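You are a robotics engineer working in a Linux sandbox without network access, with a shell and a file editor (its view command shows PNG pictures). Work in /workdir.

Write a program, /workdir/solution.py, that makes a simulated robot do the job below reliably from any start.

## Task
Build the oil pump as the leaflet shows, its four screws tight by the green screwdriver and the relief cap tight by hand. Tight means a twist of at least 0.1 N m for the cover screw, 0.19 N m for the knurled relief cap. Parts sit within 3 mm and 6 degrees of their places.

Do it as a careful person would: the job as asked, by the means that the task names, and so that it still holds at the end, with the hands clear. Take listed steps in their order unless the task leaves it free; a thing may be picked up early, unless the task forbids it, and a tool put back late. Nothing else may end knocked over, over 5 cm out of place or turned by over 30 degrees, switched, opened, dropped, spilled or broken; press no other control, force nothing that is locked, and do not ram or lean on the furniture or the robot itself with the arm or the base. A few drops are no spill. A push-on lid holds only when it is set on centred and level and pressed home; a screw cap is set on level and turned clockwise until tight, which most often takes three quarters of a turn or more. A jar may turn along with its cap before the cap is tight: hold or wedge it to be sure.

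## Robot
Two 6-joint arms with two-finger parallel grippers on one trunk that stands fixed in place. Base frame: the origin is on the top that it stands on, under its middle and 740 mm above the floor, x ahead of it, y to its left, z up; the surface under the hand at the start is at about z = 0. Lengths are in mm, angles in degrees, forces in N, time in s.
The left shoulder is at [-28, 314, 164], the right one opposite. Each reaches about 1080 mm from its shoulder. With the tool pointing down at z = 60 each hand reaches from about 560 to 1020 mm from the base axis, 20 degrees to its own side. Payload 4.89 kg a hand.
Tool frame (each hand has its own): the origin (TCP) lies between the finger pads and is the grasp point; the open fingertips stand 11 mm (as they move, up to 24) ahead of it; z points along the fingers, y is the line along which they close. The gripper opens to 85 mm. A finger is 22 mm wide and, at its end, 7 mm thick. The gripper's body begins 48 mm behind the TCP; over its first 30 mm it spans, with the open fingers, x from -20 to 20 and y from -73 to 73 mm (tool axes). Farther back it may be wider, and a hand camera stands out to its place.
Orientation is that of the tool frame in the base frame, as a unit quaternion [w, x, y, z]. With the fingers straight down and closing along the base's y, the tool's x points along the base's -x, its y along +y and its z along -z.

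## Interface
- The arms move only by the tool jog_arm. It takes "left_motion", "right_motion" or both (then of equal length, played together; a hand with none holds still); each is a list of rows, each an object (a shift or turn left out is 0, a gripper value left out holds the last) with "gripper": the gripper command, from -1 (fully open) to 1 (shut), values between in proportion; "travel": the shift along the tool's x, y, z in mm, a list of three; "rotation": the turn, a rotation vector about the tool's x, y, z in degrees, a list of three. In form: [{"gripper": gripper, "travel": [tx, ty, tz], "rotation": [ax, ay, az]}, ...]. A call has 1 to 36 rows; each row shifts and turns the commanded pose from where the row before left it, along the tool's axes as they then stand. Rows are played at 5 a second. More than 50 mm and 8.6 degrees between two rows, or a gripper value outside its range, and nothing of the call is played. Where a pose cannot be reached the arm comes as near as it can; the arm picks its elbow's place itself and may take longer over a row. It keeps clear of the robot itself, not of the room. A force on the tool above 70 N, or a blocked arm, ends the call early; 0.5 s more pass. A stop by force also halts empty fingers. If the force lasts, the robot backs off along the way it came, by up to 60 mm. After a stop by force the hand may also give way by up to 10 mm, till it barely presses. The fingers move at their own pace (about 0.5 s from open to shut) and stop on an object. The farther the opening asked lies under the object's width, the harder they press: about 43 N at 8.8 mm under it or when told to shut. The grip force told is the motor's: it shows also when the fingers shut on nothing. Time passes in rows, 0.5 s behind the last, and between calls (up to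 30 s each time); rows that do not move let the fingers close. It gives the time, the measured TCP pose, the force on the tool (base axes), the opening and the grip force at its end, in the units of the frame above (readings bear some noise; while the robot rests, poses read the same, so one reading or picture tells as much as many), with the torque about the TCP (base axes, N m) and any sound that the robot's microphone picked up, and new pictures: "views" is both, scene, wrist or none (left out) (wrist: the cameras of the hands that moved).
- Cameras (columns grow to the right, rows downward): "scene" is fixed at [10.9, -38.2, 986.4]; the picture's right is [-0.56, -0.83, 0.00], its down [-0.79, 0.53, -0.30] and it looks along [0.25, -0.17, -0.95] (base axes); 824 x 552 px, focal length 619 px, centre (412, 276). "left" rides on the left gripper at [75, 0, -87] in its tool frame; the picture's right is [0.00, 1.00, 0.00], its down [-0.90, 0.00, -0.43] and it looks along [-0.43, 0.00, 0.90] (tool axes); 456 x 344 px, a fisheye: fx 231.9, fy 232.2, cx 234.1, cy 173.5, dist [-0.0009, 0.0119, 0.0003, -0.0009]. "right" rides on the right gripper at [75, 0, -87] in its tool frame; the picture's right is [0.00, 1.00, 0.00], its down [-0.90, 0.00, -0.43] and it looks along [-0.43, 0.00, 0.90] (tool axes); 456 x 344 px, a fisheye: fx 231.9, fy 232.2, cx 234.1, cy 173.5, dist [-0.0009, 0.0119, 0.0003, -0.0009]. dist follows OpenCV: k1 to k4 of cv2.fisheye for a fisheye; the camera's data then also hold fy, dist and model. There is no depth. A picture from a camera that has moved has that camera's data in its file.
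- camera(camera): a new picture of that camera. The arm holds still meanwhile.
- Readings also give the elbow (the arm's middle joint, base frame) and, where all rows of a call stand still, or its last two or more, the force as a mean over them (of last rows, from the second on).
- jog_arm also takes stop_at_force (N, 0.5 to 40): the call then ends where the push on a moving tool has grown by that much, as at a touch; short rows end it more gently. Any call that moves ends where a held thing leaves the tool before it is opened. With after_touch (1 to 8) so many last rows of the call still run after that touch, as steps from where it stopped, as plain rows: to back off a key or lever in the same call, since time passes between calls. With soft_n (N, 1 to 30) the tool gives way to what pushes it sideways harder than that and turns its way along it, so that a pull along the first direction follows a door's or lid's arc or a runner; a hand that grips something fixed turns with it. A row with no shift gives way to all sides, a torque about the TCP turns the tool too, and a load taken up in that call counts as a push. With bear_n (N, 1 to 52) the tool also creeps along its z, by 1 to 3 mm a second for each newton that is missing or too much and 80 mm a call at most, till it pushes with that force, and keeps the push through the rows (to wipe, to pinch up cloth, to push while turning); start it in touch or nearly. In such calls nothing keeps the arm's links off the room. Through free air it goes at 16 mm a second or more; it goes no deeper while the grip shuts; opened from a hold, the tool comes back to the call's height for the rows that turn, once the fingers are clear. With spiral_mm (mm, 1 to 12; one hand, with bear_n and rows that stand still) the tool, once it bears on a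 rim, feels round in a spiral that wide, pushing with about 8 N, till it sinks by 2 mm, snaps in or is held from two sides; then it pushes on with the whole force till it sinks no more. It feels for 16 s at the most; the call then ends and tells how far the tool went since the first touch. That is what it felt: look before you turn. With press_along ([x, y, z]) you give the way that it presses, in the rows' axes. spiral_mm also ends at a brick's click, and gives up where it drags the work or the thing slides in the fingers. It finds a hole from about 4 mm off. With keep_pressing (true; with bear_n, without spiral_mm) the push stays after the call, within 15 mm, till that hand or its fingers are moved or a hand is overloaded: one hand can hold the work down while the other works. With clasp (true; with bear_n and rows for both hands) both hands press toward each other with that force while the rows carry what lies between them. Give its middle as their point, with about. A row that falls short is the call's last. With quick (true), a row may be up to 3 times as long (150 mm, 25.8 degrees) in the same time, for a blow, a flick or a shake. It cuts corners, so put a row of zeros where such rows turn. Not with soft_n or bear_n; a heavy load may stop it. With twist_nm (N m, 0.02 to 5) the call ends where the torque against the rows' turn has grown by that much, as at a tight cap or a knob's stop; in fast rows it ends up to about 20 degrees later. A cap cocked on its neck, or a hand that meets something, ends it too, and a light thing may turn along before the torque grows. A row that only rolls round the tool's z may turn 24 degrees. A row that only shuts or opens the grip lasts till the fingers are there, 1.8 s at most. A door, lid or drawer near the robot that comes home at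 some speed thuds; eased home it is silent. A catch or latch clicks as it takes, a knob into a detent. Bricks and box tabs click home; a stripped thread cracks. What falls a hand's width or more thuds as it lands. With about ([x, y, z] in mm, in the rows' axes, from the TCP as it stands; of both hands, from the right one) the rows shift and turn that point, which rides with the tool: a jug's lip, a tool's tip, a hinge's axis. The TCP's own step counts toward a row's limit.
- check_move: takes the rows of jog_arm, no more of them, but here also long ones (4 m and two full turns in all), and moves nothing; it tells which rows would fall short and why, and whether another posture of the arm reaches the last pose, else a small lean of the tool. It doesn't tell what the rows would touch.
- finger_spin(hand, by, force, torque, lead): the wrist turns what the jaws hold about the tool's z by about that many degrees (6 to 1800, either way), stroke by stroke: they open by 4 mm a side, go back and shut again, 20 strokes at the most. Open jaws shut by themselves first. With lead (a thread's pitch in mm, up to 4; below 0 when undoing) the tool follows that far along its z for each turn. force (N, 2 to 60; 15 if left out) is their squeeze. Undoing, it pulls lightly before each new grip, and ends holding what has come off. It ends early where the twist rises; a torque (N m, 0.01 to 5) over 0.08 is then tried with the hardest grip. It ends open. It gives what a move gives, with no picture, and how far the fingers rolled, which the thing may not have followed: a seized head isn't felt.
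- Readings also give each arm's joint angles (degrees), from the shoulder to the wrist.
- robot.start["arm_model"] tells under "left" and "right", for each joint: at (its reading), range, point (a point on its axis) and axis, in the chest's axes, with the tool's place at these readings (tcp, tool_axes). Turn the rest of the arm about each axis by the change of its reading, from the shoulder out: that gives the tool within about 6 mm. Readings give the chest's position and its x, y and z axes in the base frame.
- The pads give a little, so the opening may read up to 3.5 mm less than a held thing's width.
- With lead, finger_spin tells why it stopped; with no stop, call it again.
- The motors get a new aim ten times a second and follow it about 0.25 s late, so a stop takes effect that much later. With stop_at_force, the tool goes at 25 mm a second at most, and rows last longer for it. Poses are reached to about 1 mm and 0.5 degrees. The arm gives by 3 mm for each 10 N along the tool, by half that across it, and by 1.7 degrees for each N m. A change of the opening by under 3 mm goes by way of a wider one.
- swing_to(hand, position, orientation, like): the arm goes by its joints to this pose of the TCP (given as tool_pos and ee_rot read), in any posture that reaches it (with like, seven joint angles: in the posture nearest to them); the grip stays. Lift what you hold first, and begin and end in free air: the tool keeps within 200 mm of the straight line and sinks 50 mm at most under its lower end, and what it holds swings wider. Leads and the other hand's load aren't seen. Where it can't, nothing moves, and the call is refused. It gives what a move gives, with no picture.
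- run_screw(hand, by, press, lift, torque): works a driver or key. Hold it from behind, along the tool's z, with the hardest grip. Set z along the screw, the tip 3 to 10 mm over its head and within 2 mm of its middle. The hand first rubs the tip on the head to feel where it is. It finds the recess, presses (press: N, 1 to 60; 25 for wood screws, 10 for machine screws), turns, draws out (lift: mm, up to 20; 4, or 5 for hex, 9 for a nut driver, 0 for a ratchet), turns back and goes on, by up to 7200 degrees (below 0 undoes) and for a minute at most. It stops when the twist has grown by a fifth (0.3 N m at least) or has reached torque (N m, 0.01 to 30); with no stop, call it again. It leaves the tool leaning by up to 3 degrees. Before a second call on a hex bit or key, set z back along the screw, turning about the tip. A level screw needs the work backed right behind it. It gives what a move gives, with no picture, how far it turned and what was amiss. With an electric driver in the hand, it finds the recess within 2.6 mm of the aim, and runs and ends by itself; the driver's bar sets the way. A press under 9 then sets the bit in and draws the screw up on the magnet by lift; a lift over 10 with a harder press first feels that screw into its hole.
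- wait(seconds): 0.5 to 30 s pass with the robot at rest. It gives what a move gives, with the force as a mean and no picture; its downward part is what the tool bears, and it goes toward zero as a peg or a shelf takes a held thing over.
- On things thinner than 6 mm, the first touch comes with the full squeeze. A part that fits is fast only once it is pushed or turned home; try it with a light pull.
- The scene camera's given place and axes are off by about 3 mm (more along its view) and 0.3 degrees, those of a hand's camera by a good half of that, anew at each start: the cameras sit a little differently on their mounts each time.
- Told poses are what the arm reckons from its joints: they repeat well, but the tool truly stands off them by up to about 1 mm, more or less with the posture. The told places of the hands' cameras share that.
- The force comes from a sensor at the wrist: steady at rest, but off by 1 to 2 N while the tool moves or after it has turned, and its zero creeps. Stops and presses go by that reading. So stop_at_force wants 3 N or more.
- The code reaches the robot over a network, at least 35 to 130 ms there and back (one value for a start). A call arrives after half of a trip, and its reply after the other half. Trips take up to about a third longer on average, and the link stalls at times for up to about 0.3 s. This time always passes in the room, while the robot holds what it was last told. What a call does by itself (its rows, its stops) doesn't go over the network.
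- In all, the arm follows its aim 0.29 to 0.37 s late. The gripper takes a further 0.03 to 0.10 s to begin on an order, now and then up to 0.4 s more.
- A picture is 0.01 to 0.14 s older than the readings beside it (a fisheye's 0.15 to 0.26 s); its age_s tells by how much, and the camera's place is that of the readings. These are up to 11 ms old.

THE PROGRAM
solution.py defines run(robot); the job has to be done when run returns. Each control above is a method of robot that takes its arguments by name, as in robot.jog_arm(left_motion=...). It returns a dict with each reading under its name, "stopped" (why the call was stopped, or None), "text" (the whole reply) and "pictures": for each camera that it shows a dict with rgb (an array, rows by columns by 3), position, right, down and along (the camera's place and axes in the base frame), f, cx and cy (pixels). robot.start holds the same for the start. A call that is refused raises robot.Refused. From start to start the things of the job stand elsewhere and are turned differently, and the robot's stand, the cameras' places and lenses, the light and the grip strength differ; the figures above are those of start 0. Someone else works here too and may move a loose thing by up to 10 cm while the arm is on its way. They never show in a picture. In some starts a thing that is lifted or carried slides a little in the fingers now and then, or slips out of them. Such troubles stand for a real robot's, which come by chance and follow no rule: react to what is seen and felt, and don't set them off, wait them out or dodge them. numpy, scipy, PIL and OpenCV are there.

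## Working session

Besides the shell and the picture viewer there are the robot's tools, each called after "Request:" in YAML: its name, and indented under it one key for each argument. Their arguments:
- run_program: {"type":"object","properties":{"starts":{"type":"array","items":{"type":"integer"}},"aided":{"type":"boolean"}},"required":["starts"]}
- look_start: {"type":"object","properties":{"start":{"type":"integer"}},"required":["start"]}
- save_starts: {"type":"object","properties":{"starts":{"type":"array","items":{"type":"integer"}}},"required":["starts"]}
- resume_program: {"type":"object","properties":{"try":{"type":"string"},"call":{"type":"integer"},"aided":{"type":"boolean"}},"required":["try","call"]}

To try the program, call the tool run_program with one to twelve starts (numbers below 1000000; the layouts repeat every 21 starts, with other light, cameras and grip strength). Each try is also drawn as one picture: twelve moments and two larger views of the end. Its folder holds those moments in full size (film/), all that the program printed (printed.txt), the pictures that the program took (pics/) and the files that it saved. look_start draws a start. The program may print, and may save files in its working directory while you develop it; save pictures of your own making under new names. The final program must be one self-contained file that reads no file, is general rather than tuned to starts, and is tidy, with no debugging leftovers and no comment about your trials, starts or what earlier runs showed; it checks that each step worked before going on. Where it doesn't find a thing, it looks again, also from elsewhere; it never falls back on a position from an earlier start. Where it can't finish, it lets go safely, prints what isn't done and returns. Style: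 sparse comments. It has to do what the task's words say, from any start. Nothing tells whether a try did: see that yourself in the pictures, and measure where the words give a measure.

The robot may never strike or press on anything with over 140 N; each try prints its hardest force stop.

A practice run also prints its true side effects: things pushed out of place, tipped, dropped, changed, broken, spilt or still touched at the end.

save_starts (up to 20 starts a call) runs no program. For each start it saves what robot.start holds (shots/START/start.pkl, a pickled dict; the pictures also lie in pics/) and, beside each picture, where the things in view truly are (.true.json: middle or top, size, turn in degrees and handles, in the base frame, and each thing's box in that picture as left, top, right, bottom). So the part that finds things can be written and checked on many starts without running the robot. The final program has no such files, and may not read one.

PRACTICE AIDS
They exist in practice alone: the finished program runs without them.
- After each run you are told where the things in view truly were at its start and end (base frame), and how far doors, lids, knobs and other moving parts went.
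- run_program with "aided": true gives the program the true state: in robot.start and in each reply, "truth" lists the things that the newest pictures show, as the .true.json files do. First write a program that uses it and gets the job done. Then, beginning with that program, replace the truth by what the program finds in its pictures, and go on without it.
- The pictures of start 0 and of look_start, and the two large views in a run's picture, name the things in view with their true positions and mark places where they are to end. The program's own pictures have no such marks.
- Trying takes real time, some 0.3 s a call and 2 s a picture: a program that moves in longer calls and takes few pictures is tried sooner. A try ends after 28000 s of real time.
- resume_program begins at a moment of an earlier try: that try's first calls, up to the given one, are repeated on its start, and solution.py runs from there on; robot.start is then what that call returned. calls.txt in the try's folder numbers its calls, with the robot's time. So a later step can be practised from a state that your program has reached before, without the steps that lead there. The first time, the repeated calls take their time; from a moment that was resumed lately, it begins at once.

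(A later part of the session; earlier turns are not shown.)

Request:
run_program:
  starts: [67,68,69,70,71,72,73,74,75,76,77,78]

```text
start 67: the program ran to its end; ended at 2574 s after 1093 calls; force stops 0; side effects: none; picture: runs/036_start67/film.png
truly, at the start (base frame, mm): dowel pin middle [260.0, -660.0, 25.0], turned -90.0 degrees; dowel pin middle [260.0, -698.0, 25.0], turned -90.0 degrees; gear housing middle [461.0, -354.0, 9.0], turned -115.0 degrees; long-shafted drive gear middle [372.0, -345.0, 34.0], turned 34.0 degrees; black idler gear middle [190.0, -522.0, 26.0], turned 166.0 degrees; pump cover middle [449.0, -526.0, 6.0], turned -126.0 degrees; bronze bush middle [523.0, -254.0, 10.0], turned -67.0 degrees; bronze bush middle [197.0, -406.0, 10.0], turned 167.0 degrees; relief piston middle [387.0, -432.0, 11.0], turned -110.0 degrees; relief spring middle [259.0, -826.0, 13.0], turned -129.0 degrees; cover screw middle [375.0, -628.0, 20.0], turned -55.0 degrees; cover screw middle [141.0, -709.0, 20.0], turned 71.0 degrees; cover screw middle [190.0, -696.0, 20.0], turned 7.0 degrees; cover screw middle [134.0, -791.0, 20.0], turned 17.0 degrees; knurled relief cap middle [232.0, -591.0, 19.0], turned -33.0 degrees; cartridge filter leaflet middle [624.0, 38.0, 133.0], turned -90.0 degrees
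truly, at the end (base frame, mm): gear housing middle [300.0, -488.0, 37.0], turned -90.0 degrees; long-shafted drive gear middle [300.0, -471.0, 51.0], turned 3.0 degrees; pump cover middle [301.0, -488.0, 52.0], turned -90.0 degrees; bronze bush middle [301.0, -472.0, 57.0], turned -111.0 degrees; bronze bush middle [301.0, -504.0, 57.0], turned -148.0 degrees; relief piston middle [300.0, -579.0, 33.0], turned -142.0 degrees; relief spring middle [300.0, -580.0, 57.0], turned -54.0 degrees; cover screw middle [320.0, -444.0, 42.0], turned 180.0 degrees; cover screw middle [320.0, -530.0, 42.0], turned -37.0 degrees; cover screw middle [280.0, -530.0, 42.0], turned -84.0 degrees; cover screw middle [280.0, -444.0, 42.0], turned -79.0 degrees; knurled relief cap middle [300.0, -579.0, 59.0], turned -30.0 degrees; scrap tray middle [325.0, 183.0, 15.0], turned -90.0 degrees; filter bowl middle [315.0, 38.0, 78.0], turned -90.0 degrees; cartridge filter leaflet middle [624.0, 38.0, 133.0], turned -90.0 degrees; green cross screwdriver middle [427.0, -737.0, 15.0], turned -93.0 degrees
setback: the fingers met something beside the housing
setback: stopped on the way: stopped in row 2 (right hand): the held thing left the tool; the commanded pose is now the measured one
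setback: the screw is not known to be tight: the bit has found no recess
setback: the screw is not known to be tight: the bit has left its recess
setback: the screw is not known to be tight: the bit has found no recess
the pump is built

start 68: the program ran to its end; ended at 2743 s after 1089 calls; force stops 0; side effects: none; picture: runs/036_start68/film.png
truly, at the start (base frame, mm): dowel pin middle [260.0, -660.0, 25.0], turned -90.0 degrees; dowel pin middle [260.0, -698.0, 25.0], turned -90.0 degrees; gear housing middle [423.0, -317.0, 9.0], turned -99.0 degrees; long-shafted drive gear middle [506.0, -238.0, 34.0], turned 155.0 degrees; black idler gear middle [209.0, -403.0, 18.0], turned 147.0 degrees; pump cover middle [408.0, -444.0, 6.0], turned 26.0 degrees; bronze bush middle [420.0, -205.0, 10.0], turned 47.0 degrees; bronze bush middle [174.0, -310.0, 10.0], turned 136.0 degrees; relief piston middle [101.0, -705.0, 11.0], turned -68.0 degrees; relief spring middle [135.0, -658.0, 13.0], turned -114.0 degrees; cover screw middle [374.0, -635.0, 20.0], turned -24.0 degrees; cover screw middle [320.0, -698.0, 24.0], turned -90.0 degrees; cover screw middle [390.0, -703.0, 20.0], turned 100.0 degrees; cover screw middle [404.0, -845.0, 20.0], turned 89.0 degrees; knurled relief cap middle [440.0, -563.0, 19.0], turned 156.0 degrees; filter bowl middle [315.0, 38.0, 78.0], turned -90.0 degrees
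truly, at the end (base frame, mm): gear housing middle [300.0, -488.0, 37.0], turned -90.0 degrees; long-shafted drive gear middle [300.0, -472.0, 51.0], turned 108.0 degrees; black idler gear middle [300.0, -504.0, 43.0], turned 53.0 degrees; pump cover middle [300.0, -488.0, 52.0], turned 90.0 degrees; bronze bush middle [300.0, -472.0, 57.0], turned -15.0 degrees; bronze bush middle [300.0, -504.0, 57.0], turned -125.0 degrees; relief piston middle [300.0, -580.0, 33.0], turned -32.0 degrees; relief spring middle [301.0, -579.0, 57.0], turned -97.0 degrees; cover screw middle [320.0, -444.0, 42.0], turned -171.0 degrees; cover screw middle [280.0, -444.0, 42.0], turned 123.0 degrees; cover screw middle [280.0, -530.0, 42.0], turned -22.0 degrees; cover screw middle [320.0, -530.0, 42.0], turned 167.0 degrees; knurled relief cap middle [300.0, -579.0, 59.0], turned 144.0 degrees; clear rocker cover middle [450.0, 418.0, 43.0], turned -90.0 degrees; pushrod middle [326.0, 351.0, 39.0], turned -90.0 degrees; pushrod middle [326.0, 391.0, 39.0], turned -90.0 degrees
setback: the screw does not go in
setback: the screw is not known to be tight: the bit has found no recess
setback: the screw is not known to be tight: the bit has found no recess
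setback: the screw is not known to be tight: the bit has found no recess
setback: the screw is not known to be tight: the bit has found no recess
the pump is built

start 69: the program ran to its end; ended at 1958 s after 776 calls; force stops 0; side effects: none; picture: runs/036_start69/film.png
truly, at the start (base frame, mm): dowel pin middle [260.0, -360.0, 25.0], turned -90.0 degrees; dowel pin middle [260.0, -398.0, 25.0], turned -90.0 degrees; gear housing middle [160.0, -187.0, 9.0], turned -70.0 degrees; long-shafted drive gear middle [312.0, 88.0, 34.0], turned -150.0 degrees; black idler gear middle [196.0, 38.0, 26.0], turned -42.0 degrees; pump cover middle [425.0, -106.0, 6.0], turned -177.0 degrees; bronze bush middle [449.0, -19.0, 10.0], turned -159.0 degrees; bronze bush middle [243.0, -98.0, 10.0], turned 56.0 degrees; relief piston middle [108.0, -299.0, 11.0], turned 25.0 degrees; relief spring middle [486.0, -321.0, 13.0], turned -173.0 degrees; cover screw middle [429.0, -212.0, 20.0], turned 59.0 degrees; cover screw middle [220.0, -358.0, 20.0], turned -41.0 degrees; cover screw middle [320.0, -436.0, 24.0], turned -90.0 degrees; cover screw middle [320.0, -474.0, 24.0], turned -90.0 degrees; knurled relief cap middle [362.0, -173.0, 19.0], turned -68.0 degrees; green cross screwdriver middle [391.0, -443.0, 15.0], turned -80.0 degrees
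truly, at the end (base frame, mm): dowel pin middle [300.0, -142.0, 37.0], turned -77.0 degrees; dowel pin middle [300.0, -232.0, 37.0], turned -76.0 degrees; gear housing middle [300.0, -187.0, 37.0], turned -90.0 degrees; long-shafted drive gear middle [300.0, -171.0, 51.0], turned -150.0 degrees; black idler gear middle [300.0, -203.0, 43.0], turned -87.0 degrees; pump cover middle [300.0, -188.0, 52.0], turned 90.0 degrees; bronze bush middle [301.0, -171.0, 57.0], turned -173.0 degrees; bronze bush middle [301.0, -203.0, 57.0], turned 42.0 degrees; relief piston middle [300.0, -279.0, 33.0], turned 52.0 degrees; relief spring middle [301.0, -280.0, 57.0], turned -172.0 degrees; cover screw middle [320.0, -144.0, 42.0], turned -57.0 degrees; cover screw middle [280.0, -230.0, 42.0], turned -157.0 degrees; cover screw middle [320.0, -230.0, 42.0], turned -179.0 degrees; cover screw middle [280.0, -144.0, 42.0], turned 159.0 degrees; knurled relief cap middle [300.0, -279.0, 59.0], turned -80.0 degrees; filter bowl middle [315.0, 338.0, 78.0], turned -90.0 degrees
the pump is built

start 70: the program ran to its end; ended at 1317 s after 572 calls; force stops 0; side effects: none; picture: runs/036_start70/film.png
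truly, at the start (base frame, mm): dowel pin middle [260.0, -360.0, 25.0], turned -90.0 degrees; dowel pin middle [260.0, -398.0, 25.0], turned -90.0 degrees; gear housing middle [427.0, -74.0, 9.0], turned 121.0 degrees; long-shafted drive gear middle [171.0, -130.0, 34.0], turned 129.0 degrees; black idler gear middle [278.0, 115.0, 26.0], turned 108.0 degrees; pump cover middle [168.0, -262.0, 6.0], turned 71.0 degrees; bronze bush middle [503.0, 92.0, 10.0], turned 106.0 degrees; bronze bush middle [396.0, -218.0, 10.0], turned -160.0 degrees; relief piston middle [386.0, -498.0, 11.0], turned -90.0 degrees; relief spring middle [381.0, -367.0, 13.0], turned 119.0 degrees; cover screw middle [394.0, -174.0, 20.0], turned -21.0 degrees; cover screw middle [375.0, -278.0, 20.0], turned 156.0 degrees; cover screw middle [400.0, -404.0, 20.0], turned -154.0 degrees; cover screw middle [321.0, -519.0, 20.0], turned 49.0 degrees; knurled relief cap middle [473.0, -256.0, 19.0], turned -88.0 degrees; oil pump leaflet middle [612.0, -191.0, 133.0], turned -87.0 degrees
truly, at the end (base frame, mm): dowel pin middle [274.0, -338.0, 4.0], turned 90.0 degrees; dowel pin middle [300.0, -142.0, 37.0], turned -74.0 degrees; gear housing middle [427.0, -74.0, 9.0], turned 121.0 degrees; long-shafted drive gear middle [154.0, 15.0, 19.0], turned 30.0 degrees; black idler gear middle [278.0, 115.0, 26.0], turned 108.0 degrees; pump cover middle [130.0, -228.0, 6.0], turned 70.0 degrees; bronze bush middle [503.0, 92.0, 10.0], turned 106.0 degrees; bronze bush middle [396.0, -218.0, 10.0], turned -160.0 degrees; relief piston middle [386.0, -498.0, 11.0], turned -90.0 degrees; relief spring middle [381.0, -367.0, 13.0], turned 119.0 degrees; cover screw middle [394.0, -174.0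, 20.0], turned -21.0 degrees; cover screw middle [375.0, -278.0, 20.0], turned 156.0 degrees; cover screw middle [400.0, -404.0, 20.0], turned -154.0 degrees; cover screw middle [321.0, -519.0, 20.0], turned 49.0 degrees; knurled relief cap middle [473.0, -256.0, 19.0], turned -88.0 degrees; filter bowl middle [315.0, 338.0, 78.0], turned -90.0 degrees
setback: the fingers did not shut on the dowel
setback: stopped on the way: stopped in row 7 (left hand): the held thing left the tool; the commanded pose is now the measured one
setback: the fingers met something beside the dowel
setback: the fingers did not shut on the dowel
setback: the fingers did not shut on the dowel
setback: the fingers did not shut on the dowel
setback: the dowel cannot be reached
setback: the dowel is not where it was
setback: the dowel cannot be reached
setback: the dowel cannot be reached
not done: fit the dowel at (0, -45); fit the housing at (0, 0); fit the drive at (0, 16); fit the idler at (0, -16); fit the cover at (0, 0); fit the bush at (0, 16); fit the bush at (0, -16); fit the screw at (20, 43); fit the screw at (-20, -43); fit the screw at (-20, 43); fit the screw at (20, -43); tighten the screw at (20, 43); tighten the screw at (-20, -43); tighten the screw at (-20, 43); tighten the screw at (20, -43); put the screwdriver back; fit the piston at (0, -92); fit the spring at (0, -92); fit the cap at (0, -92); tighten the cap

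start 71: the program ran to its end; ended at 2720 s after 1106 calls; force stops 0; side effects: none; picture: runs/036_start71/film.png
truly, at the start (base frame, mm): dowel pin middle [260.0, -760.0, 25.0], turned -90.0 degrees; dowel pin middle [260.0, -798.0, 25.0], turned -90.0 degrees; gear housing middle [409.0, -405.0, 9.0], turned 177.0 degrees; long-shafted drive gear middle [524.0, -313.0, 34.0], turned -26.0 degrees; black idler gear middle [354.0, -661.0, 26.0], turned 152.0 degrees; pump cover middle [413.0, -544.0, 6.0], turned -100.0 degrees; bronze bush middle [446.0, -277.0, 10.0], turned -31.0 degrees; bronze bush middle [134.0, -633.0, 10.0], turned 148.0 degrees; relief piston middle [169.0, -824.0, 11.0], turned -102.0 degrees; relief spring middle [236.0, -608.0, 13.0], turned -122.0 degrees; cover screw middle [369.0, -732.0, 20.0], turned -47.0 degrees; cover screw middle [403.0, -787.0, 20.0], turned -46.0 degrees; cover screw middle [210.0, -772.0, 20.0], turned -78.0 degrees; cover screw middle [359.0, -937.0, 20.0], turned 34.0 degrees; knurled relief cap middle [457.0, -636.0, 19.0], turned 7.0 degrees; filter bowl middle [315.0, -62.0, 78.0], turned -90.0 degrees
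truly, at the end (base frame, mm): gear housing middle [300.0, -588.0, 37.0], turned 90.0 degrees; long-shafted drive gear middle [300.0, -572.0, 51.0], turned -160.0 degrees; pump cover middle [301.0, -588.0, 52.0], turned -90.0 degrees; bronze bush middle [300.0, -572.0, 57.0], turned -81.0 degrees; bronze bush middle [300.0, -604.0, 57.0], turned 89.0 degrees; relief piston middle [300.0, -679.0, 33.0], turned -75.0 degrees; relief spring middle [300.0, -679.0, 57.0], turned -80.0 degrees; knurled relief cap middle [300.0, -679.0, 59.0], turned -20.0 degrees; clear rocker cover middle [450.0, 318.0, 43.0], turned -90.0 degrees; pushrod middle [326.0, 331.0, 39.0], turned -90.0 degrees; pushrod middle [326.0, 291.0, 39.0], turned -90.0 degrees; pushrod middle [326.0, 251.0, 39.0], turned -90.0 degrees; pushrod middle [326.0, 211.0, 39.0], turned -90.0 degrees; pushrod guide middle [455.0, 495.0, 5.0], turned -90.0 degrees; pushrod guide middle [499.0, 495.0, 5.0], turned -90.0 degrees; scrap tray middle [325.0, 83.0, 15.0], turned -90.0 degrees
setback: stopped on the way: stopped in row 1 (right hand): the held thing left the tool; the commanded pose is now the measured one
setback: no drive is to be seen
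setback: the drive cannot be reached
setback: the drive cannot be reached
the pump is built

start 72: the program ran to its end; ended at 2155 s after 808 calls; force stops 0; side effects: none; picture: runs/036_start72/film.png
truly, at the start (base frame, mm): dowel pin middle [260.0, -360.0, 25.0], turned -90.0 degrees; dowel pin middle [260.0, -398.0, 25.0], turned -90.0 degrees; gear housing middle [454.0, 86.0, 9.0], turned -3.0 degrees; long-shafted drive gear middle [109.0, -115.0, 34.0], turned 61.0 degrees; black idler gear middle [195.0, -247.0, 26.0], turned 172.0 degrees; pump cover middle [424.0, -36.0, 6.0], turned 180.0 degrees; bronze bush middle [303.0, 125.0, 10.0], turned -123.0 degrees; bronze bush middle [207.0, -113.0, 10.0], turned -38.0 degrees; relief piston middle [393.0, -390.0, 11.0], turned -45.0 degrees; relief spring middle [155.0, -179.0, 13.0], turned -29.0 degrees; cover screw middle [207.0, -306.0, 20.0], turned 72.0 degrees; cover screw middle [447.0, -237.0, 20.0], turned 137.0 degrees; cover screw middle [320.0, -436.0, 24.0], turned -90.0 degrees; cover screw middle [400.0, -440.0, 20.0], turned 65.0 degrees; knurled relief cap middle [385.0, -147.0, 19.0], turned 51.0 degrees; green cross screwdriver middle [453.0, -389.0, 15.0], turned -95.0 degrees
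truly, at the end (base frame, mm): dowel pin middle [300.0, -143.0, 37.0], turned -77.0 degrees; dowel pin middle [300.0, -232.0, 37.0], turned -75.0 degrees; gear housing middle [300.0, -188.0, 37.0], turned -90.0 degrees; long-shafted drive gear middle [300.0, -172.0, 51.0], turned 76.0 degrees; black idler gear middle [300.0, -204.0, 43.0], turned -166.0 degrees; pump cover middle [300.0, -188.0, 52.0], turned 90.0 degrees; bronze bush middle [300.0, -204.0, 57.0], turned -154.0 degrees; bronze bush middle [300.0, -172.0, 57.0], turned -53.0 degrees; relief piston middle [300.0, -280.0, 33.0], turned -30.0 degrees; relief spring middle [301.0, -279.0, 57.0], turned -28.0 degrees; cover screw middle [280.0, -230.0, 42.0], turned -73.0 degrees; cover screw middle [320.0, -144.0, 42.0], turned -1.0 degrees; cover screw middle [280.0, -144.0, 42.0], turned 148.0 degrees; cover screw middle [320.0, -230.0, 42.0], turned -13.0 degrees; knurled relief cap middle [300.0, -279.0, 59.0], turned 40.0 degrees; filter bowl middle [315.0, 338.0, 78.0], turned -90.0 degrees
setback: the screw is not known to be tight: the driver has shifted
the pump is built

start 73: the program ran to its end; ended at 2058 s after 777 calls; force stops 0; side effects: none; picture: runs/036_start73/film.png
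truly, at the start (base frame, mm): dowel pin middle [260.0, -360.0, 25.0], turned -90.0 degrees; dowel pin middle [260.0, -398.0, 25.0], turned -90.0 degrees; gear housing middle [370.0, -274.0, 9.0], turned 90.0 degrees; long-shafted drive gear middle [418.0, 24.0, 34.0], turned 105.0 degrees; black idler gear middle [87.0, -66.0, 26.0], turned -148.0 degrees; pump cover middle [410.0, -121.0, 6.0], turned -57.0 degrees; bronze bush middle [312.0, 95.0, 10.0], turned -82.0 degrees; bronze bush middle [221.0, 88.0, 10.0], turned 29.0 degrees; relief piston middle [397.0, -403.0, 11.0], turned 113.0 degrees; relief spring middle [194.0, -269.0, 13.0], turned 164.0 degrees; cover screw middle [320.0, -360.0, 24.0], turned -90.0 degrees; cover screw middle [439.0, -317.0, 20.0], turned 53.0 degrees; cover screw middle [324.0, -530.0, 20.0], turned 120.0 degrees; cover screw middle [235.0, -540.0, 20.0], turned -64.0 degrees; knurled relief cap middle [449.0, -227.0, 19.0], turned 170.0 degrees; oil pump leaflet middle [625.0, -203.0, 133.0], turned -90.0 degrees
truly, at the end (base frame, mm): dowel pin middle [300.0, -143.0, 37.0], turned -79.0 degrees; dowel pin middle [300.0, -233.0, 37.0], turned -77.0 degrees; gear housing middle [300.0, -188.0, 37.0], turned 90.0 degrees; long-shafted drive gear middle [300.0, -172.0, 51.0], turned 151.0 degrees; black idler gear middle [300.0, -204.0, 43.0], turned -134.0 degrees; pump cover middle [301.0, -188.0, 52.0], turned -90.0 degrees; bronze bush middle [300.0, -204.0, 57.0], turned -111.0 degrees; bronze bush middle [301.0, -172.0, 57.0], turned -1.0 degrees; relief spring middle [300.0, -279.0, 57.0], turned 171.0 degrees; cover screw middle [280.0, -230.0, 42.0], turned 168.0 degrees; cover screw middle [320.0, -144.0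, 42.0], turned -49.0 degrees; cover screw middle [280.0, -144.0, 42.0], turned 75.0 degrees; cover screw middle [320.0, -230.0, 42.0], turned 45.0 degrees; knurled relief cap middle [300.0, -279.0, 59.0], turned 157.0 degrees; filter bowl middle [315.0, 338.0, 78.0], turned -90.0 degrees; cartridge filter leaflet middle [624.0, 338.0, 133.0], turned -90.0 degrees
setback: the fingers did not shut on the housing
the pump is built

start 74: the program ran to its end; ended at 2135 s after 847 calls; force stops 0; side effects: none; picture: runs/036_start74/film.png
truly, at the start (base frame, mm): dowel pin middle [260.0, -360.0, 25.0], turned -90.0 degrees; dowel pin middle [260.0, -398.0, 25.0], turned -90.0 degrees; gear housing middle [438.0, 58.0, 9.0], turned -146.0 degrees; long-shafted drive gear middle [454.0, -195.0, 34.0], turned -97.0 degrees; black idler gear middle [453.0, -276.0, 26.0], turned -174.0 degrees; pump cover middle [403.0, -85.0, 6.0], turned 98.0 degrees; bronze bush middle [328.0, -91.0, 10.0], turned -180.0 degrees; bronze bush middle [194.0, -269.0, 10.0], turned -109.0 degrees; relief piston middle [195.0, -376.0, 11.0], turned 25.0 degrees; relief spring middle [163.0, -179.0, 13.0], turned -167.0 degrees; cover screw middle [320.0, -360.0, 24.0], turned -90.0 degrees; cover screw middle [320.0, -398.0, 24.0], turned -90.0 degrees; cover screw middle [199.0, -429.0, 20.0], turned -113.0 degrees; cover screw middle [461.0, -495.0, 20.0], turned -98.0 degrees; knurled relief cap middle [363.0, -210.0, 19.0], turned -79.0 degrees; green cross screwdriver middle [395.0, -433.0, 15.0], turned -90.0 degrees
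truly, at the end (base frame, mm): dowel pin middle [300.0, -142.0, 37.0], turned -77.0 degrees; dowel pin middle [300.0, -232.0, 37.0], turned -77.0 degrees; gear housing middle [300.0, -187.0, 37.0], turned -90.0 degrees; long-shafted drive gear middle [300.0, -171.0, 51.0], turned -82.0 degrees; black idler gear middle [300.0, -203.0, 43.0], turned -154.0 degrees; pump cover middle [300.0, -187.0, 52.0], turned 90.0 degrees; bronze bush middle [300.0, -171.0, 57.0], turned 166.0 degrees; bronze bush middle [300.0, -203.0, 57.0], turned -94.0 degrees; relief piston middle [300.0, -279.0, 33.0], turned 5.0 degrees; relief spring middle [300.0, -279.0, 57.0], turned -159.0 degrees; cover screw middle [320.0, -144.0, 42.0], turned 113.0 degrees; cover screw middle [280.0, -230.0, 42.0], turned 144.0 degrees; cover screw middle [280.0, -144.0, 42.0], turned 89.0 degrees; cover screw middle [320.0, -230.0, 42.0], turned 169.0 degrees; knurled relief cap middle [300.0, -279.0, 59.0], turned -90.0 degrees; filter bowl middle [315.0, 338.0, 78.0], turned -90.0 degrees
the pump is built

start 75: the program ran to its end; ended at 2285 s after 973 calls; force stops 0; side effects: none; picture: runs/036_start75/film.png
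truly, at the start (base frame, mm): dowel pin middle [260.0, -560.0, 25.0], turned -90.0 degrees; dowel pin middle [260.0, -598.0, 25.0], turned -90.0 degrees; gear housing middle [410.0, -135.0, 9.0], turned 157.0 degrees; long-shafted drive gear middle [239.0, -118.0, 34.0], turned 131.0 degrees; black idler gear middle [199.0, -474.0, 17.0], turned -76.0 degrees; pump cover middle [395.0, -403.0, 6.0], turned -90.0 degrees; bronze bush middle [313.0, -73.0, 10.0], turned 61.0 degrees; bronze bush middle [127.0, -288.0, 10.0], turned 150.0 degrees; relief piston middle [99.0, -733.0, 11.0], turned -99.0 degrees; relief spring middle [178.0, -628.0, 13.0], turned 45.0 degrees; cover screw middle [192.0, -501.0, 20.0], turned -120.0 degrees; cover screw middle [450.0, -469.0, 20.0], turned -155.0 degrees; cover screw middle [452.0, -503.0, 20.0], turned 34.0 degrees; cover screw middle [418.0, -659.0, 20.0], turned -19.0 degrees; knurled relief cap middle [488.0, -358.0, 19.0], turned -122.0 degrees; cartridge filter leaflet middle [624.0, 138.0, 133.0], turned -90.0 degrees
truly, at the end (base frame, mm): dowel pin middle [300.0, -342.0, 37.0], turned -91.0 degrees; gear housing middle [300.0, -387.0, 37.0], turned 90.0 degrees; long-shafted drive gear middle [300.0, -371.0, 51.0], turned 71.0 degrees; black idler gear middle [300.0, -404.0, 43.0], turned -18.0 degrees; pump cover middle [301.0, -388.0, 52.0], turned -90.0 degrees; bronze bush middle [301.0, -371.0, 57.0], turned 21.0 degrees; bronze bush middle [300.0, -404.0, 57.0], turned -165.0 degrees; relief piston middle [300.0, -480.0, 33.0], turned 98.0 degrees; relief spring middle [300.0, -479.0, 57.0], turned 75.0 degrees; cover screw middle [320.0, -430.0, 42.0], turned 149.0 degrees; cover screw middle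 [320.0, -344.0, 42.0], turned 79.0 degrees; cover screw middle [280.0, -344.0, 42.0], turned -83.0 degrees; cover screw middle [280.0, -430.0, 42.0], turned -128.0 degrees; knurled relief cap middle [300.0, -479.0, 59.0], turned -152.0 degrees; clear rocker cover middle [450.0, 518.0, 43.0], turned -90.0 degrees; scrap tray middle [325.0, 283.0, 15.0], turned -90.0 degrees
the pump is built

start 76: the program ran to its end; ended at 2305 s after 936 calls; force stops 0; side effects: none; picture: runs/036_start76/film.png
truly, at the start (base frame, mm): dowel pin middle [260.0, -360.0, 25.0], turned -90.0 degrees; dowel pin middle [260.0, -398.0, 25.0], turned -90.0 degrees; gear housing middle [441.0, 117.0, 9.0], turned -89.0 degrees; long-shafted drive gear middle [372.0, 69.0, 34.0], turned 66.0 degrees; black idler gear middle [172.0, -96.0, 26.0], turned -108.0 degrees; pump cover middle [436.0, -67.0, 6.0], turned 4.0 degrees; bronze bush middle [368.0, -269.0, 10.0], turned -10.0 degrees; bronze bush middle [424.0, 11.0, 10.0], turned 16.0 degrees; relief piston middle [230.0, -290.0, 11.0], turned -124.0 degrees; relief spring middle [315.0, -332.0, 13.0], turned 172.0 degrees; cover screw middle [374.0, -326.0, 20.0], turned -151.0 degrees; cover screw middle [392.0, -424.0, 20.0], turned -98.0 degrees; cover screw middle [345.0, -543.0, 20.0], turned -33.0 degrees; cover screw middle [383.0, -498.0, 20.0], turned 144.0 degrees; knurled relief cap middle [453.0, -248.0, 19.0], turned -5.0 degrees; green cross screwdriver middle [451.0, -428.0, 15.0], turned -92.0 degrees
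truly, at the end (base frame, mm): dowel pin middle [300.0, -142.0, 37.0], turned -78.0 degrees; dowel pin middle [300.0, -232.0, 37.0], turned -74.0 degrees; gear housing middle [301.0, -187.0, 37.0], turned -90.0 degrees; long-shafted drive gear middle [300.0, -171.0, 51.0], turned 62.0 degrees; black idler gear middle [300.0, -204.0, 43.0], turned -80.0 degrees; pump cover middle [301.0, -188.0, 52.0], turned -90.0 degrees; bronze bush middle [300.0, -172.0, 57.0], turned 34.0 degrees; bronze bush middle [300.0, -204.0, 57.0], turned 17.0 degrees; relief spring middle [301.0, -279.0, 57.0], turned 172.0 degrees; cover screw middle [320.0, -144.0, 42.0], turned 111.0 degrees; cover screw middle [280.0, -230.0, 42.0], turned 174.0 degrees; cover screw middle [320.0, -230.0, 42.0], turned -92.0 degrees; cover screw middle [280.0, -144.0, 42.0], turned 149.0 degrees; knurled relief cap middle [300.0, -279.0, 59.0], turned -19.0 degrees; filter bowl middle [315.0, 338.0, 78.0], turned -90.0 degrees; cartridge filter leaflet middle [624.0, 338.0, 133.0], turned -90.0 degrees
setback: the fingers met something beside the cover
setback: the screw is not known to be tight: the bit has found no recess
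the pump is built

start 77: the program ran to its end; ended at 1197 s after 604 calls; force stops 0; side effects: none; picture: runs/036_start77/film.png
truly, at the start (base frame, mm): dowel pin middle [210.0, -760.0, 25.0], turned -90.0 degrees; dowel pin middle [210.0, -798.0, 25.0], turned -90.0 degrees; gear housing middle [144.0, -632.0, 9.0], turned -99.0 degrees; long-shafted drive gear middle [237.0, -274.0, 16.0], turned -162.0 degrees; black idler gear middle [366.0, -524.0, 26.0], turned 2.0 degrees; pump cover middle [432.0, -540.0, 6.0], turned -88.0 degrees; bronze bush middle [342.0, -312.0, 10.0], turned 40.0 degrees; bronze bush middle [362.0, -593.0, 10.0], turned 80.0 degrees; relief piston middle [389.0, -637.0, 11.0], turned -121.0 degrees; relief spring middle [350.0, -637.0, 13.0], turned -31.0 degrees; cover screw middle [386.0, -678.0, 20.0], turned -154.0 degrees; cover screw middle [305.0, -821.0, 20.0], turned 131.0 degrees; cover screw middle [445.0, -774.0, 20.0], turned -140.0 degrees; cover screw middle [141.0, -860.0, 20.0], turned -43.0 degrees; knurled relief cap middle [317.0, -686.0, 19.0], turned -89.0 degrees; cartridge filter leaflet middle [574.0, -62.0, 133.0], turned -90.0 degrees
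truly, at the end (base frame, mm): dowel pin middle [250.0, -542.0, 37.0], turned -79.0 degrees; dowel pin middle [250.0, -632.0, 37.0], turned -79.0 degrees; gear housing middle [100.0, -673.0, 9.0], turned -88.0 degrees; long-shafted drive gear middle [250.0, -571.0, 51.0], turned -51.0 degrees; black idler gear middle [104.0, -685.0, 24.0], turned -110.0 degrees; pump cover middle [432.0, -540.0, 6.0], turned -88.0 degrees; bronze bush middle [342.0, -312.0, 10.0], turned 40.0 degrees; bronze bush middle [362.0, -593.0, 10.0], turned 80.0 degrees; relief piston middle [389.0, -637.0, 11.0], turned -121.0 degrees; relief spring middle [350.0, -637.0, 13.0], turned -31.0 degrees; cover screw middle [386.0, -678.0, 20.0], turned -154.0 degrees; cover screw middle [305.0, -821.0, 20.0], turned 131.0 degrees; cover screw middle [445.0, -774.0, 20.0], turned -140.0 degrees; cover screw middle [141.0, -860.0, 20.0], turned -43.0 degrees; knurled relief cap middle [317.0, -686.0, 19.0], turned -89.0 degrees; green cross screwdriver middle [385.0, -812.0, 15.0], turned -90.0 degrees
setback: the idler does not go in
setback: the idler does not go in
setback: the idler does not go in
setback: the fingers met something beside the idler
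setback: the fingers met something beside the idler
setback: the fingers met something beside the idler
setback: the fingers met something beside the idler
setback: the fingers met something beside the idler
setback: the fingers met something beside the idler
setback: the fingers met something beside the idler
not done: fit the idler at (0, -16); fit the cover at (0, 0); fit the bush at (0, 16); fit the bush at (0, -16); fit the screw at (20, 43); fit the screw at (-20, -43); fit the screw at (-20, 43); fit the screw at (20, -43); tighten the screw at (20, 43); tighten the screw at (-20, -43); tighten the screw at (-20, 43); tighten the screw at (20, -43); put the screwdriver back; fit the piston at (0, -92); fit the spring at (0, -92); fit the cap at (0, -92); tighten the cap

start 78: the program ran to its end; ended at 1978 s after 803 calls; force stops 0; side effects: none; picture: runs/036_start78/film.png
truly, at the start (base frame, mm): dowel pin middle [260.0, -360.0, 25.0], turned -90.0 degrees; dowel pin middle [260.0, -398.0, 25.0], turned -90.0 degrees; gear housing middle [456.0, 15.0, 9.0], turned -108.0 degrees; long-shafted drive gear middle [368.0, -268.0, 34.0], turned 84.0 degrees; black idler gear middle [173.0, 8.0, 26.0], turned 109.0 degrees; pump cover middle [380.0, -133.0, 6.0], turned -103.0 degrees; bronze bush middle [490.0, -216.0, 10.0], turned 87.0 degrees; bronze bush middle [485.0, -110.0, 10.0], turned 168.0 degrees; relief piston middle [191.0, -116.0, 11.0], turned 137.0 degrees; relief spring middle [444.0, -263.0, 13.0], turned 20.0 degrees; cover screw middle [320.0, -360.0, 24.0], turned -90.0 degrees; cover screw middle [374.0, -419.0, 20.0], turned -64.0 degrees; cover screw middle [375.0, -506.0, 20.0], turned 87.0 degrees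; cover screw middle [405.0, -537.0, 20.0], turned 70.0 degrees; knurled relief cap middle [470.0, -164.0, 19.0], turned 59.0 degrees; green cross screwdriver middle [449.0, -408.0, 15.0], turned -87.0 degrees
truly, at the end (base frame, mm): dowel pin middle [300.0, -142.0, 37.0], turned -77.0 degrees; dowel pin middle [300.0, -232.0, 37.0], turned -76.0 degrees; gear housing middle [301.0, -187.0, 37.0], turned -90.0 degrees; long-shafted drive gear middle [300.0, -171.0, 51.0], turned 71.0 degrees; black idler gear middle [300.0, -204.0, 43.0], turned 52.0 degrees; pump cover middle [300.0, -187.0, 52.0], turned -90.0 degrees; bronze bush middle [300.0, -171.0, 57.0], turned 103.0 degrees; bronze bush middle [300.0, -203.0, 57.0], turned 168.0 degrees; relief piston middle [300.0, -279.0, 33.0], turned 127.0 degrees; relief spring middle [301.0, -279.0, 57.0], turned 21.0 degrees; cover screw middle [280.0, -230.0, 42.0], turned 168.0 degrees; cover screw middle [320.0, -144.0, 42.0], turned -148.0 degrees; cover screw middle [280.0, -144.0, 42.0], turned 29.0 degrees; cover screw middle [320.0, -230.0, 42.0], turned -24.0 degrees; knurled relief cap middle [300.0, -279.0, 59.0], turned 44.0 degrees; filter bowl middle [315.0, 338.0, 78.0], turned -90.0 degrees
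the pump is built
```

```bash
cd /workdir; ls; wc -l src/*; cat runs/036_start77/printed.txt; echo ------; cat runs/036_start70/printed.txt
```

```text
dev
exps
last.sh
mk.sh
pics
runs
shots
solution.py
src
start0
v
    84 src/10_geom.py
   114 src/20_shapes.py
   101 src/30_arm.py
   284 src/40_robot.py
   153 src/45_grasp.py
   119 src/50_view.py
   115 src/52_edges.py
   407 src/53_find.py
   181 src/54_lines.py
    80 src/55_look.py
   409 src/60_handle.py
   203 src/65_fit.py
   225 src/70_driver.py
    67 src/75_run.py
  2542 total
setback: the idler does not go in
setback: the idler does not go in
setback: the idler does not go in
setback: the fingers met something beside the idler
setback: the fingers met something beside the idler
setback: the fingers met something beside the idler
setback: the fingers met something beside the idler
setback: the fingers met something beside the idler
setback: the fingers met something beside the idler
setback: the fingers met something beside the idler
not done: fit the idler at (0, -16); fit the cover at (0, 0); fit the bush at (0, 16); fit the bush at (0, -16); fit the screw at (20, 43); fit the screw at (-20, -43); fit the screw at (-20, 43); fit the screw at (20, -43); tighten the screw at (20, 43); tighten the screw at (-20, -43); tighten the screw at (-20, 43); tighten the screw at (20, -43); put the screwdriver back; fit the piston at (0, -92); fit the spring at (0, -92); fit the cap at (0, -92); tighten the cap
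------
setback: the fingers did not shut on the dowel
setback: stopped on the way: stopped in row 7 (left hand): the held thing left the tool; the commanded pose is now the measured one
setback: the fingers met something beside the dowel
setback: the fingers did not shut on the dowel
setback: the fingers did not shut on the dowel
setback: the fingers did not shut on the dowel
setback: the dowel cannot be reached
setback: the dowel is not where it was
setback: the dowel cannot be reached
setback: the dowel cannot be reached
not done: fit the dowel at (0, -45); fit the housing at (0, 0); fit the drive at (0, 16); fit the idler at (0, -16); fit the cover at (0, 0); fit the bush at (0, 16); fit the bush at (0, -16); fit the screw at (20, 43); fit the screw at (-20, -43); fit the screw at (-20, 43); fit the screw at (20, -43); tighten the screw at (20, 43); tighten the screw at (-20, -43); tighten the screw at (-20, 43); tighten the screw at (20, -43); put the screwdriver back; fit the piston at (0, -92); fit the spring at (0, -92); fit the cap at (0, -92); tighten the cap
```

```bash
cd /workdir; cat src/65_fit.py src/75_run.py
```

```text
# ---------------------------------------------------------------- fitting parts

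# Where a part belongs; the height of its foot when it may first touch; at which heights it may be let go.
Seat = collections.namedtuple("Seat", "kind x y z entry releases")
PUMP = ([Seat("dowel", 0, y, 16.5, 28, [16.5]) for y in (45, -45)]
        + [Seat("housing", 0, 0, 28, 57.5, [28]), Seat("drive", 0, 16, 17.5, 35, [17.5]),
           Seat("idler", 0, -16, 17.5, 35, [17.5]), Seat("cover", 0, 0, 46, 84.5, [46]),
           Seat("bush", 0, 16, 47, 84.5, [47]), Seat("bush", 0, -16, 47, 68.5, [47])]
        + [Seat("screw", x, y, 27.3, 58, [28, 33]) for x, y in SCREW_SEATS])
VALVE = [Seat("piston", 0, -92, 22, 52, [43, 47.5]), Seat("spring", 0, -92, 44, 52, [44, 47.5]),
         Seat("cap", 0, -92, 44.5, 55, [44.5])]
SEATED = 2.8


def sight_station(rig, view):
    """The station's pose as this view shows it."""
    built = [t for t in rig.things if t.built]
    mark = Thing("base", rig.station)
    fit_edges(mark, [view], [1, 1, 0.01, 0.01, 0.01, 0.01], built)
    return mark.T


def about(point, degrees):
    return pose(point) @ turn(Z, degrees) @ pose(-point)


def bear(rig, hand, force, twist=0.0, rows=5, **options):
    """Presses down, turning the load to and fro about its axis by twist."""
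    T = rig.aim[hand]
    swings = np.sin(np.linspace(0, 2 * np.pi, 21)[1:]) * twist
    poses = [about(carried(rig, hand).middle, a) @ T for a in swings] if twist else [T] * rows
    return rig.play(hand, poses, bear_n=force, press_along=(-T[2, :3]).tolist(), **options)


def push_home(rig, hand, seat, goal):
    """Lowers the load into its seat, feeling for the way in wherever it catches."""
    T, level = goal @ inv(rig.load[hand][1]), goal[2, 3] - rig.station[2, 3]
    above, beyond = seat.entry - level, 2.0 * (level < seat.z + 1.5)

    def short():
        return rig.tool(hand)[2, 3] - T[2, 3]

    caught = sink(rig, hand, shift(z=above + 9) @ T, 5) or sink(rig, hand, shift(z=above + 3) @ T, 1.5)
    remedies, meshings = [], [12, -24, 6, 12, 12] * (seat.kind == "idler")
    for _ in range(14 + len(meshings)):
        if not caught:
            sink(rig, hand, shift(z=-beyond) @ T, 1.2)
        before = short()
        # A part that has slid in the fingers bottoms a little early.
        if before < np.clip(above - 3, 1.5, 6) or not holding(rig, hand):
            astray = norm((carried(rig, hand).T - goal)[:2, 3]) > (6 if seat.kind == "screw" else 3.2)
            return holding(rig, hand) and not astray
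        if meshings and before > above - 4:
            clear = shift(z=max(above, before) + 4)
            rig.glide(hand, clear @ T, 3)
            turned = about(goal[:3, 3], meshings.pop(0)) @ T
            if spare_room(rig, hand, [(np.array([turned]), gripper_balls(rig.gap(hand)))])[0] > 0:
                T = turned
            rig.glide(hand, clear @ T, 3)
            caught = False
            continue
        twists = [{"twist": 18}] * (seat.kind == "idler") + [{"twist": 1.5}] * (seat.kind in PLATES)
        remedies = remedies or [{}, *twists, {"spiral_mm": 3}, {"spiral_mm": 6}, None]
        remedy = remedies.pop(0)
        if remedy is None:
            break
        bear(rig, hand, 11, **remedy)
        caught = short() > before - 3
        if not caught:
            remedies = []
            if "spiral_mm" in remedy:
                T = pose([*rig.tool(hand)[:2, 3], T[2, 3]], rig.tool(hand)[:3, :3])
    return False


def reach_over(rig, part, opening, level, hands=HANDS, leans=(0,)):
    """Brings an empty hand over the part; gives it and its pose with the lowest edge of the fingers at level."""
    yaws = (90, 270) if part.kind in PLATES else range(0, 360, 15)
    balls = gripper_balls(opening)
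    for lean, hand in itertools.product(leans, hands):
        tips = turn(Y, lean) @ DOWN @ shift(x=11 * np.sign(lean) * (abs(lean) > 5), z=-fingertip(opening))
        tools = np.array([pose([*part.T[:2, 3], level]) @ turn(Z, yaw) @ tips for yaw in yaws])
        spare = spare_room(rig, hand, [(tools, balls), (shift(z=40) @ tools, balls)], [part])
        cost = norm((joints(hand, tools) - rig.q(hand)) * SWEEP) - 5 * np.minimum(spare, 8)
        T = tools[np.where(spare > 0.5, cost, np.inf).argmin()]
        if spare.max() > 0.5 and rig.way_for(hand, [T], [part]):
            rig.go(hand, raised(T, balls, max(level, part.T[2, 3] + part.length) + 16), [T], [part])
            rig.set_opening(hand, opening)
            return hand, T
    raise Setback(f"the hand cannot get over the {part.kind}")


def stands_proud(rig, part, hands=HANDS):
    """Feels by how much the top of a built part stands above where it should, after pressing it home."""
    opening = max(2 * part.solids[-1, 3] - 9, 0)
    hand, T = reach_over(rig, part, opening, part.T[2, 3] + part.length, hands, (0, 8, -8, 16, -16, 26, -26))
    sink(rig, hand, shift(z=-5) @ T, 1.5, 4)
    if rig.tool(hand)[2, 3] > T[2, 3] + 1.2:
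        bear(rig, hand, 18, rows=8)
    proud = rig.tool(hand)[2, 3] - T[2, 3]
    withdraw(rig, hand, 15)
    return proud


def already_in(rig, seat):
    """Whether a part that was seen in the seat, or is lost, is felt to be there."""
    part = Thing(seat.kind, rig.station @ shift(seat.x, seat.y, seat.z))
    seen = [t for t in loose(rig) if t.kind == seat.kind and norm(t.middle - part.middle) < 5]
    lost = seat.kind in rig.lost and missing(rig, seat.kind) and seat.kind not in PLATES
    if seat.kind == "piston" or not (seen or lost):
        return False
    things, rig.things = rig.things, [t for t in rig.things if t not in seen] + [part]
    try:
        part.built = abs(stands_proud(rig, part)) < SEATED
    except Setback:
        pass
    if not part.built:
        rig.things = things
    return part.built


def next_move(rig, seat):
    """A move toward filling the seat, and whether it ends there."""
    room = Thing("room", rig.station, [slab(29, 54, 29, 100), rod(16, 44, 100, y=-92)])
    intruders = [t for t in loose(rig) if gap_to(t, [room]) < 3]
    clearing = cheapest(plan_laying(rig, part) for part in intruders)
    if clearing:
        return clearing, False
    goals = [(1.5 * i, rig.station @ shift(seat.x, seat.y, z)) for i, z in enumerate(seat.releases)]
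    parts = known(rig, seat.kind)
    move = cheapest(plan_move(rig, part, goals, 10) for part in parts)
    # Pressed home in a grip from the side, a part may swivel between the pads.
    doubt = 4 * (angle(move.grip[:3, 2], -Z) > 40) + 6 * move.part.askew if move else 0
    if move and move.cost + doubt < 6:
        return move, True
    detour = cheapest(plan_standing(rig, part, goals) for part in parts)
    if move and not (detour and detour.cost < move.cost + doubt + 1):
        return move, True
    detour = detour or cheapest(plan_laying(rig, p) for p in parts) or cheapest(plan_clearing(rig, p) for p in parts)
    if not detour:
        if not any(drag_out(rig, part) for part in parts):
            survey(rig)
        raise Setback(f"the {seat.kind} cannot be reached")
    return detour, False


def install(rig, seat):
    """Finds a part for the seat and builds it in, or brings it a step nearer to that."""
    if already_in(rig, seat):
        return True
    move, direct = next_move(rig, seat)
    hand, part = move.hand, move.part
    take(rig, move)
    if not direct:
        set_down(rig, hand, move.goal)
        return False
    home = rig.station @ shift(seat.x, seat.y, seat.z)
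    try:
        view = hover(rig, hand, move.goal)
        if part.kind in PLATES and rig.gap(hand) > move.width + 1.3:
            raise Setback(f"the {part.kind} sits askew in the fingers")
        if not push_home(rig, hand, seat, sight_station(rig, view) @ inv(rig.station) @ move.goal):
            raise Setback(f"the {seat.kind} does not go in")
    except Setback:
        # A part that slips out right over its seat may drop into it.
        if holding(rig, hand) or norm((carried(rig, hand).T - home)[:2, 3]) > 8:
            raise
    slipped = not holding(rig, hand)
    release(rig, hand, move.width)
    if slipped and seat.kind == "piston":
        recover(rig, part, home[:3, 3], (130,))
        if not missing(rig, "piston"):
            raise Setback("the piston has slipped out")
        rig.things.append(part)
    part.T, part.found = home, np.inf
    # The piston is out of the fingers' reach; the spring's height vouches for it.
    proud = 0 if seat.kind == "piston" else stands_proud(rig, part, (hand, OTHER[hand]))
    # A part that has caught may drop in once the fingers leave it.
    if proud > SEATED:
        proud = stands_proud(rig, part, (hand, OTHER[hand]))
    part.built = abs(proud) < SEATED
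    if not part.built:
        part.T = shift(z=proud) @ part.T
        if proud < 0 or slipped:
            recover(rig, part, part.middle, (130,))
        raise Setback(f"the {seat.kind} is not in its seat")
    return True


def tighten_cap(rig):
    cap = next(t for t in rig.things if t.kind == "cap" and t.built)
    hand, T = reach_over(rig, cap, 42, cap.T[2, 3] + 21, leans=(0, 1, -1, 2, -2, 3, -3))
    if sink(rig, hand, T, 3):
        raise Setback("the fingers do not get round the cap")
    for _ in range(5):
        reply = rig.work(hand, rig.robot.finger_spin(hand=hand, by=720, force=25, torque=0.35, lead=1.5))
        if reply["stopped"]:
            break
    withdraw(rig, hand)
    cap.T = rig.station @ shift(VALVE[-1].x, VALVE[-1].y, VALVE[-1].z - 4.2)
    return "twist" in (reply["stopped"] or "") and stands_proud(rig, cap) < 1.5


# ---------------------------------------------------------------- the job

def find_station(rig):
    pictures = rig.robot.start["pictures"]
    views = [View(rig, pictures[name], name if name in HANDS else None) for name in pictures]
    rig.station, plain = guess_station(views)
    for hand in HANDS * 2:
        if plain < 1500:
            rig.glide(hand, shift(z=60) @ rig.aim[hand] @ turn(Z, -40))
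            views.append(snap(rig, hand))
            rig.station, plain = guess_station(views)
    rig.things[2:] = [Thing(kind, rig.station) for kind in ("base", "gear rack", "pin rack", "neighbour")]
    rig.things += [Thing("leaflet", rig.station @ shift(*at) @ LEAN) for at in ((185, -25), (227.5, 525))]
    rough = rig.station
    calibrate(rig, [view for hand in HANDS for view in look_round(rig, carry(rough, [0, 0, 28]), 200, 4, hands=[hand])])
    for thing in rig.things[2:]:
        thing.T = rig.station @ inv(rough) @ thing.T
    survey(rig)
    return True


def steps():
    """The job as (name, action) pairs; an action takes the rig and the attempt's number, and tells if it is done."""
    def fitting(seats):
        return [(f"fit the {s.kind} at ({s.x}, {s.y})", lambda rig, _, s=s: install(rig, s)) for s in seats]

    screws = [(f"tighten the screw at {xy}", lambda rig, n, xy=xy: tighten_screw(rig, *xy, n)) for xy in SCREW_SEATS]
    return ([("find the pump base and the parts", lambda rig, _: find_station(rig))] + fitting(PUMP) + screws
            + [("put the screwdriver back", lambda rig, _: return_driver(rig))] + fitting(VALVE)
            + [("tighten the cap", lambda rig, _: tighten_cap(rig))])


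def persist(rig, action, tries=10):
    """Repeats an action until it is done, tidying up after each setback."""
    upset = False
    for attempt in range(tries):
        try:
            if upset:
                tidy_up(rig)
                upset = False
            if action(rig, attempt):
                return True
        except Exception as trouble:
            print("setback:", trouble)
            upset = True
    return False


def stand_down(rig, attempt):
    """Empties the hands and takes them clear of the work."""
    tidy_up(rig)
    for hand in HANDS:
        if rig.load[hand] and attempt < 2:
            return_driver(rig)
        elif rig.load[hand]:
            put_aside(rig, hand)
    return all([rig.park(hand) for hand in HANDS])


def run(robot):
    rig, todo = Rig(robot), steps()
    while todo and persist(rig, todo[0][1]):
        todo.pop(0)
    persist(rig, stand_down, 4)
    print("not done: " + "; ".join(name for name, _ in todo) if todo else "the pump is built")
```

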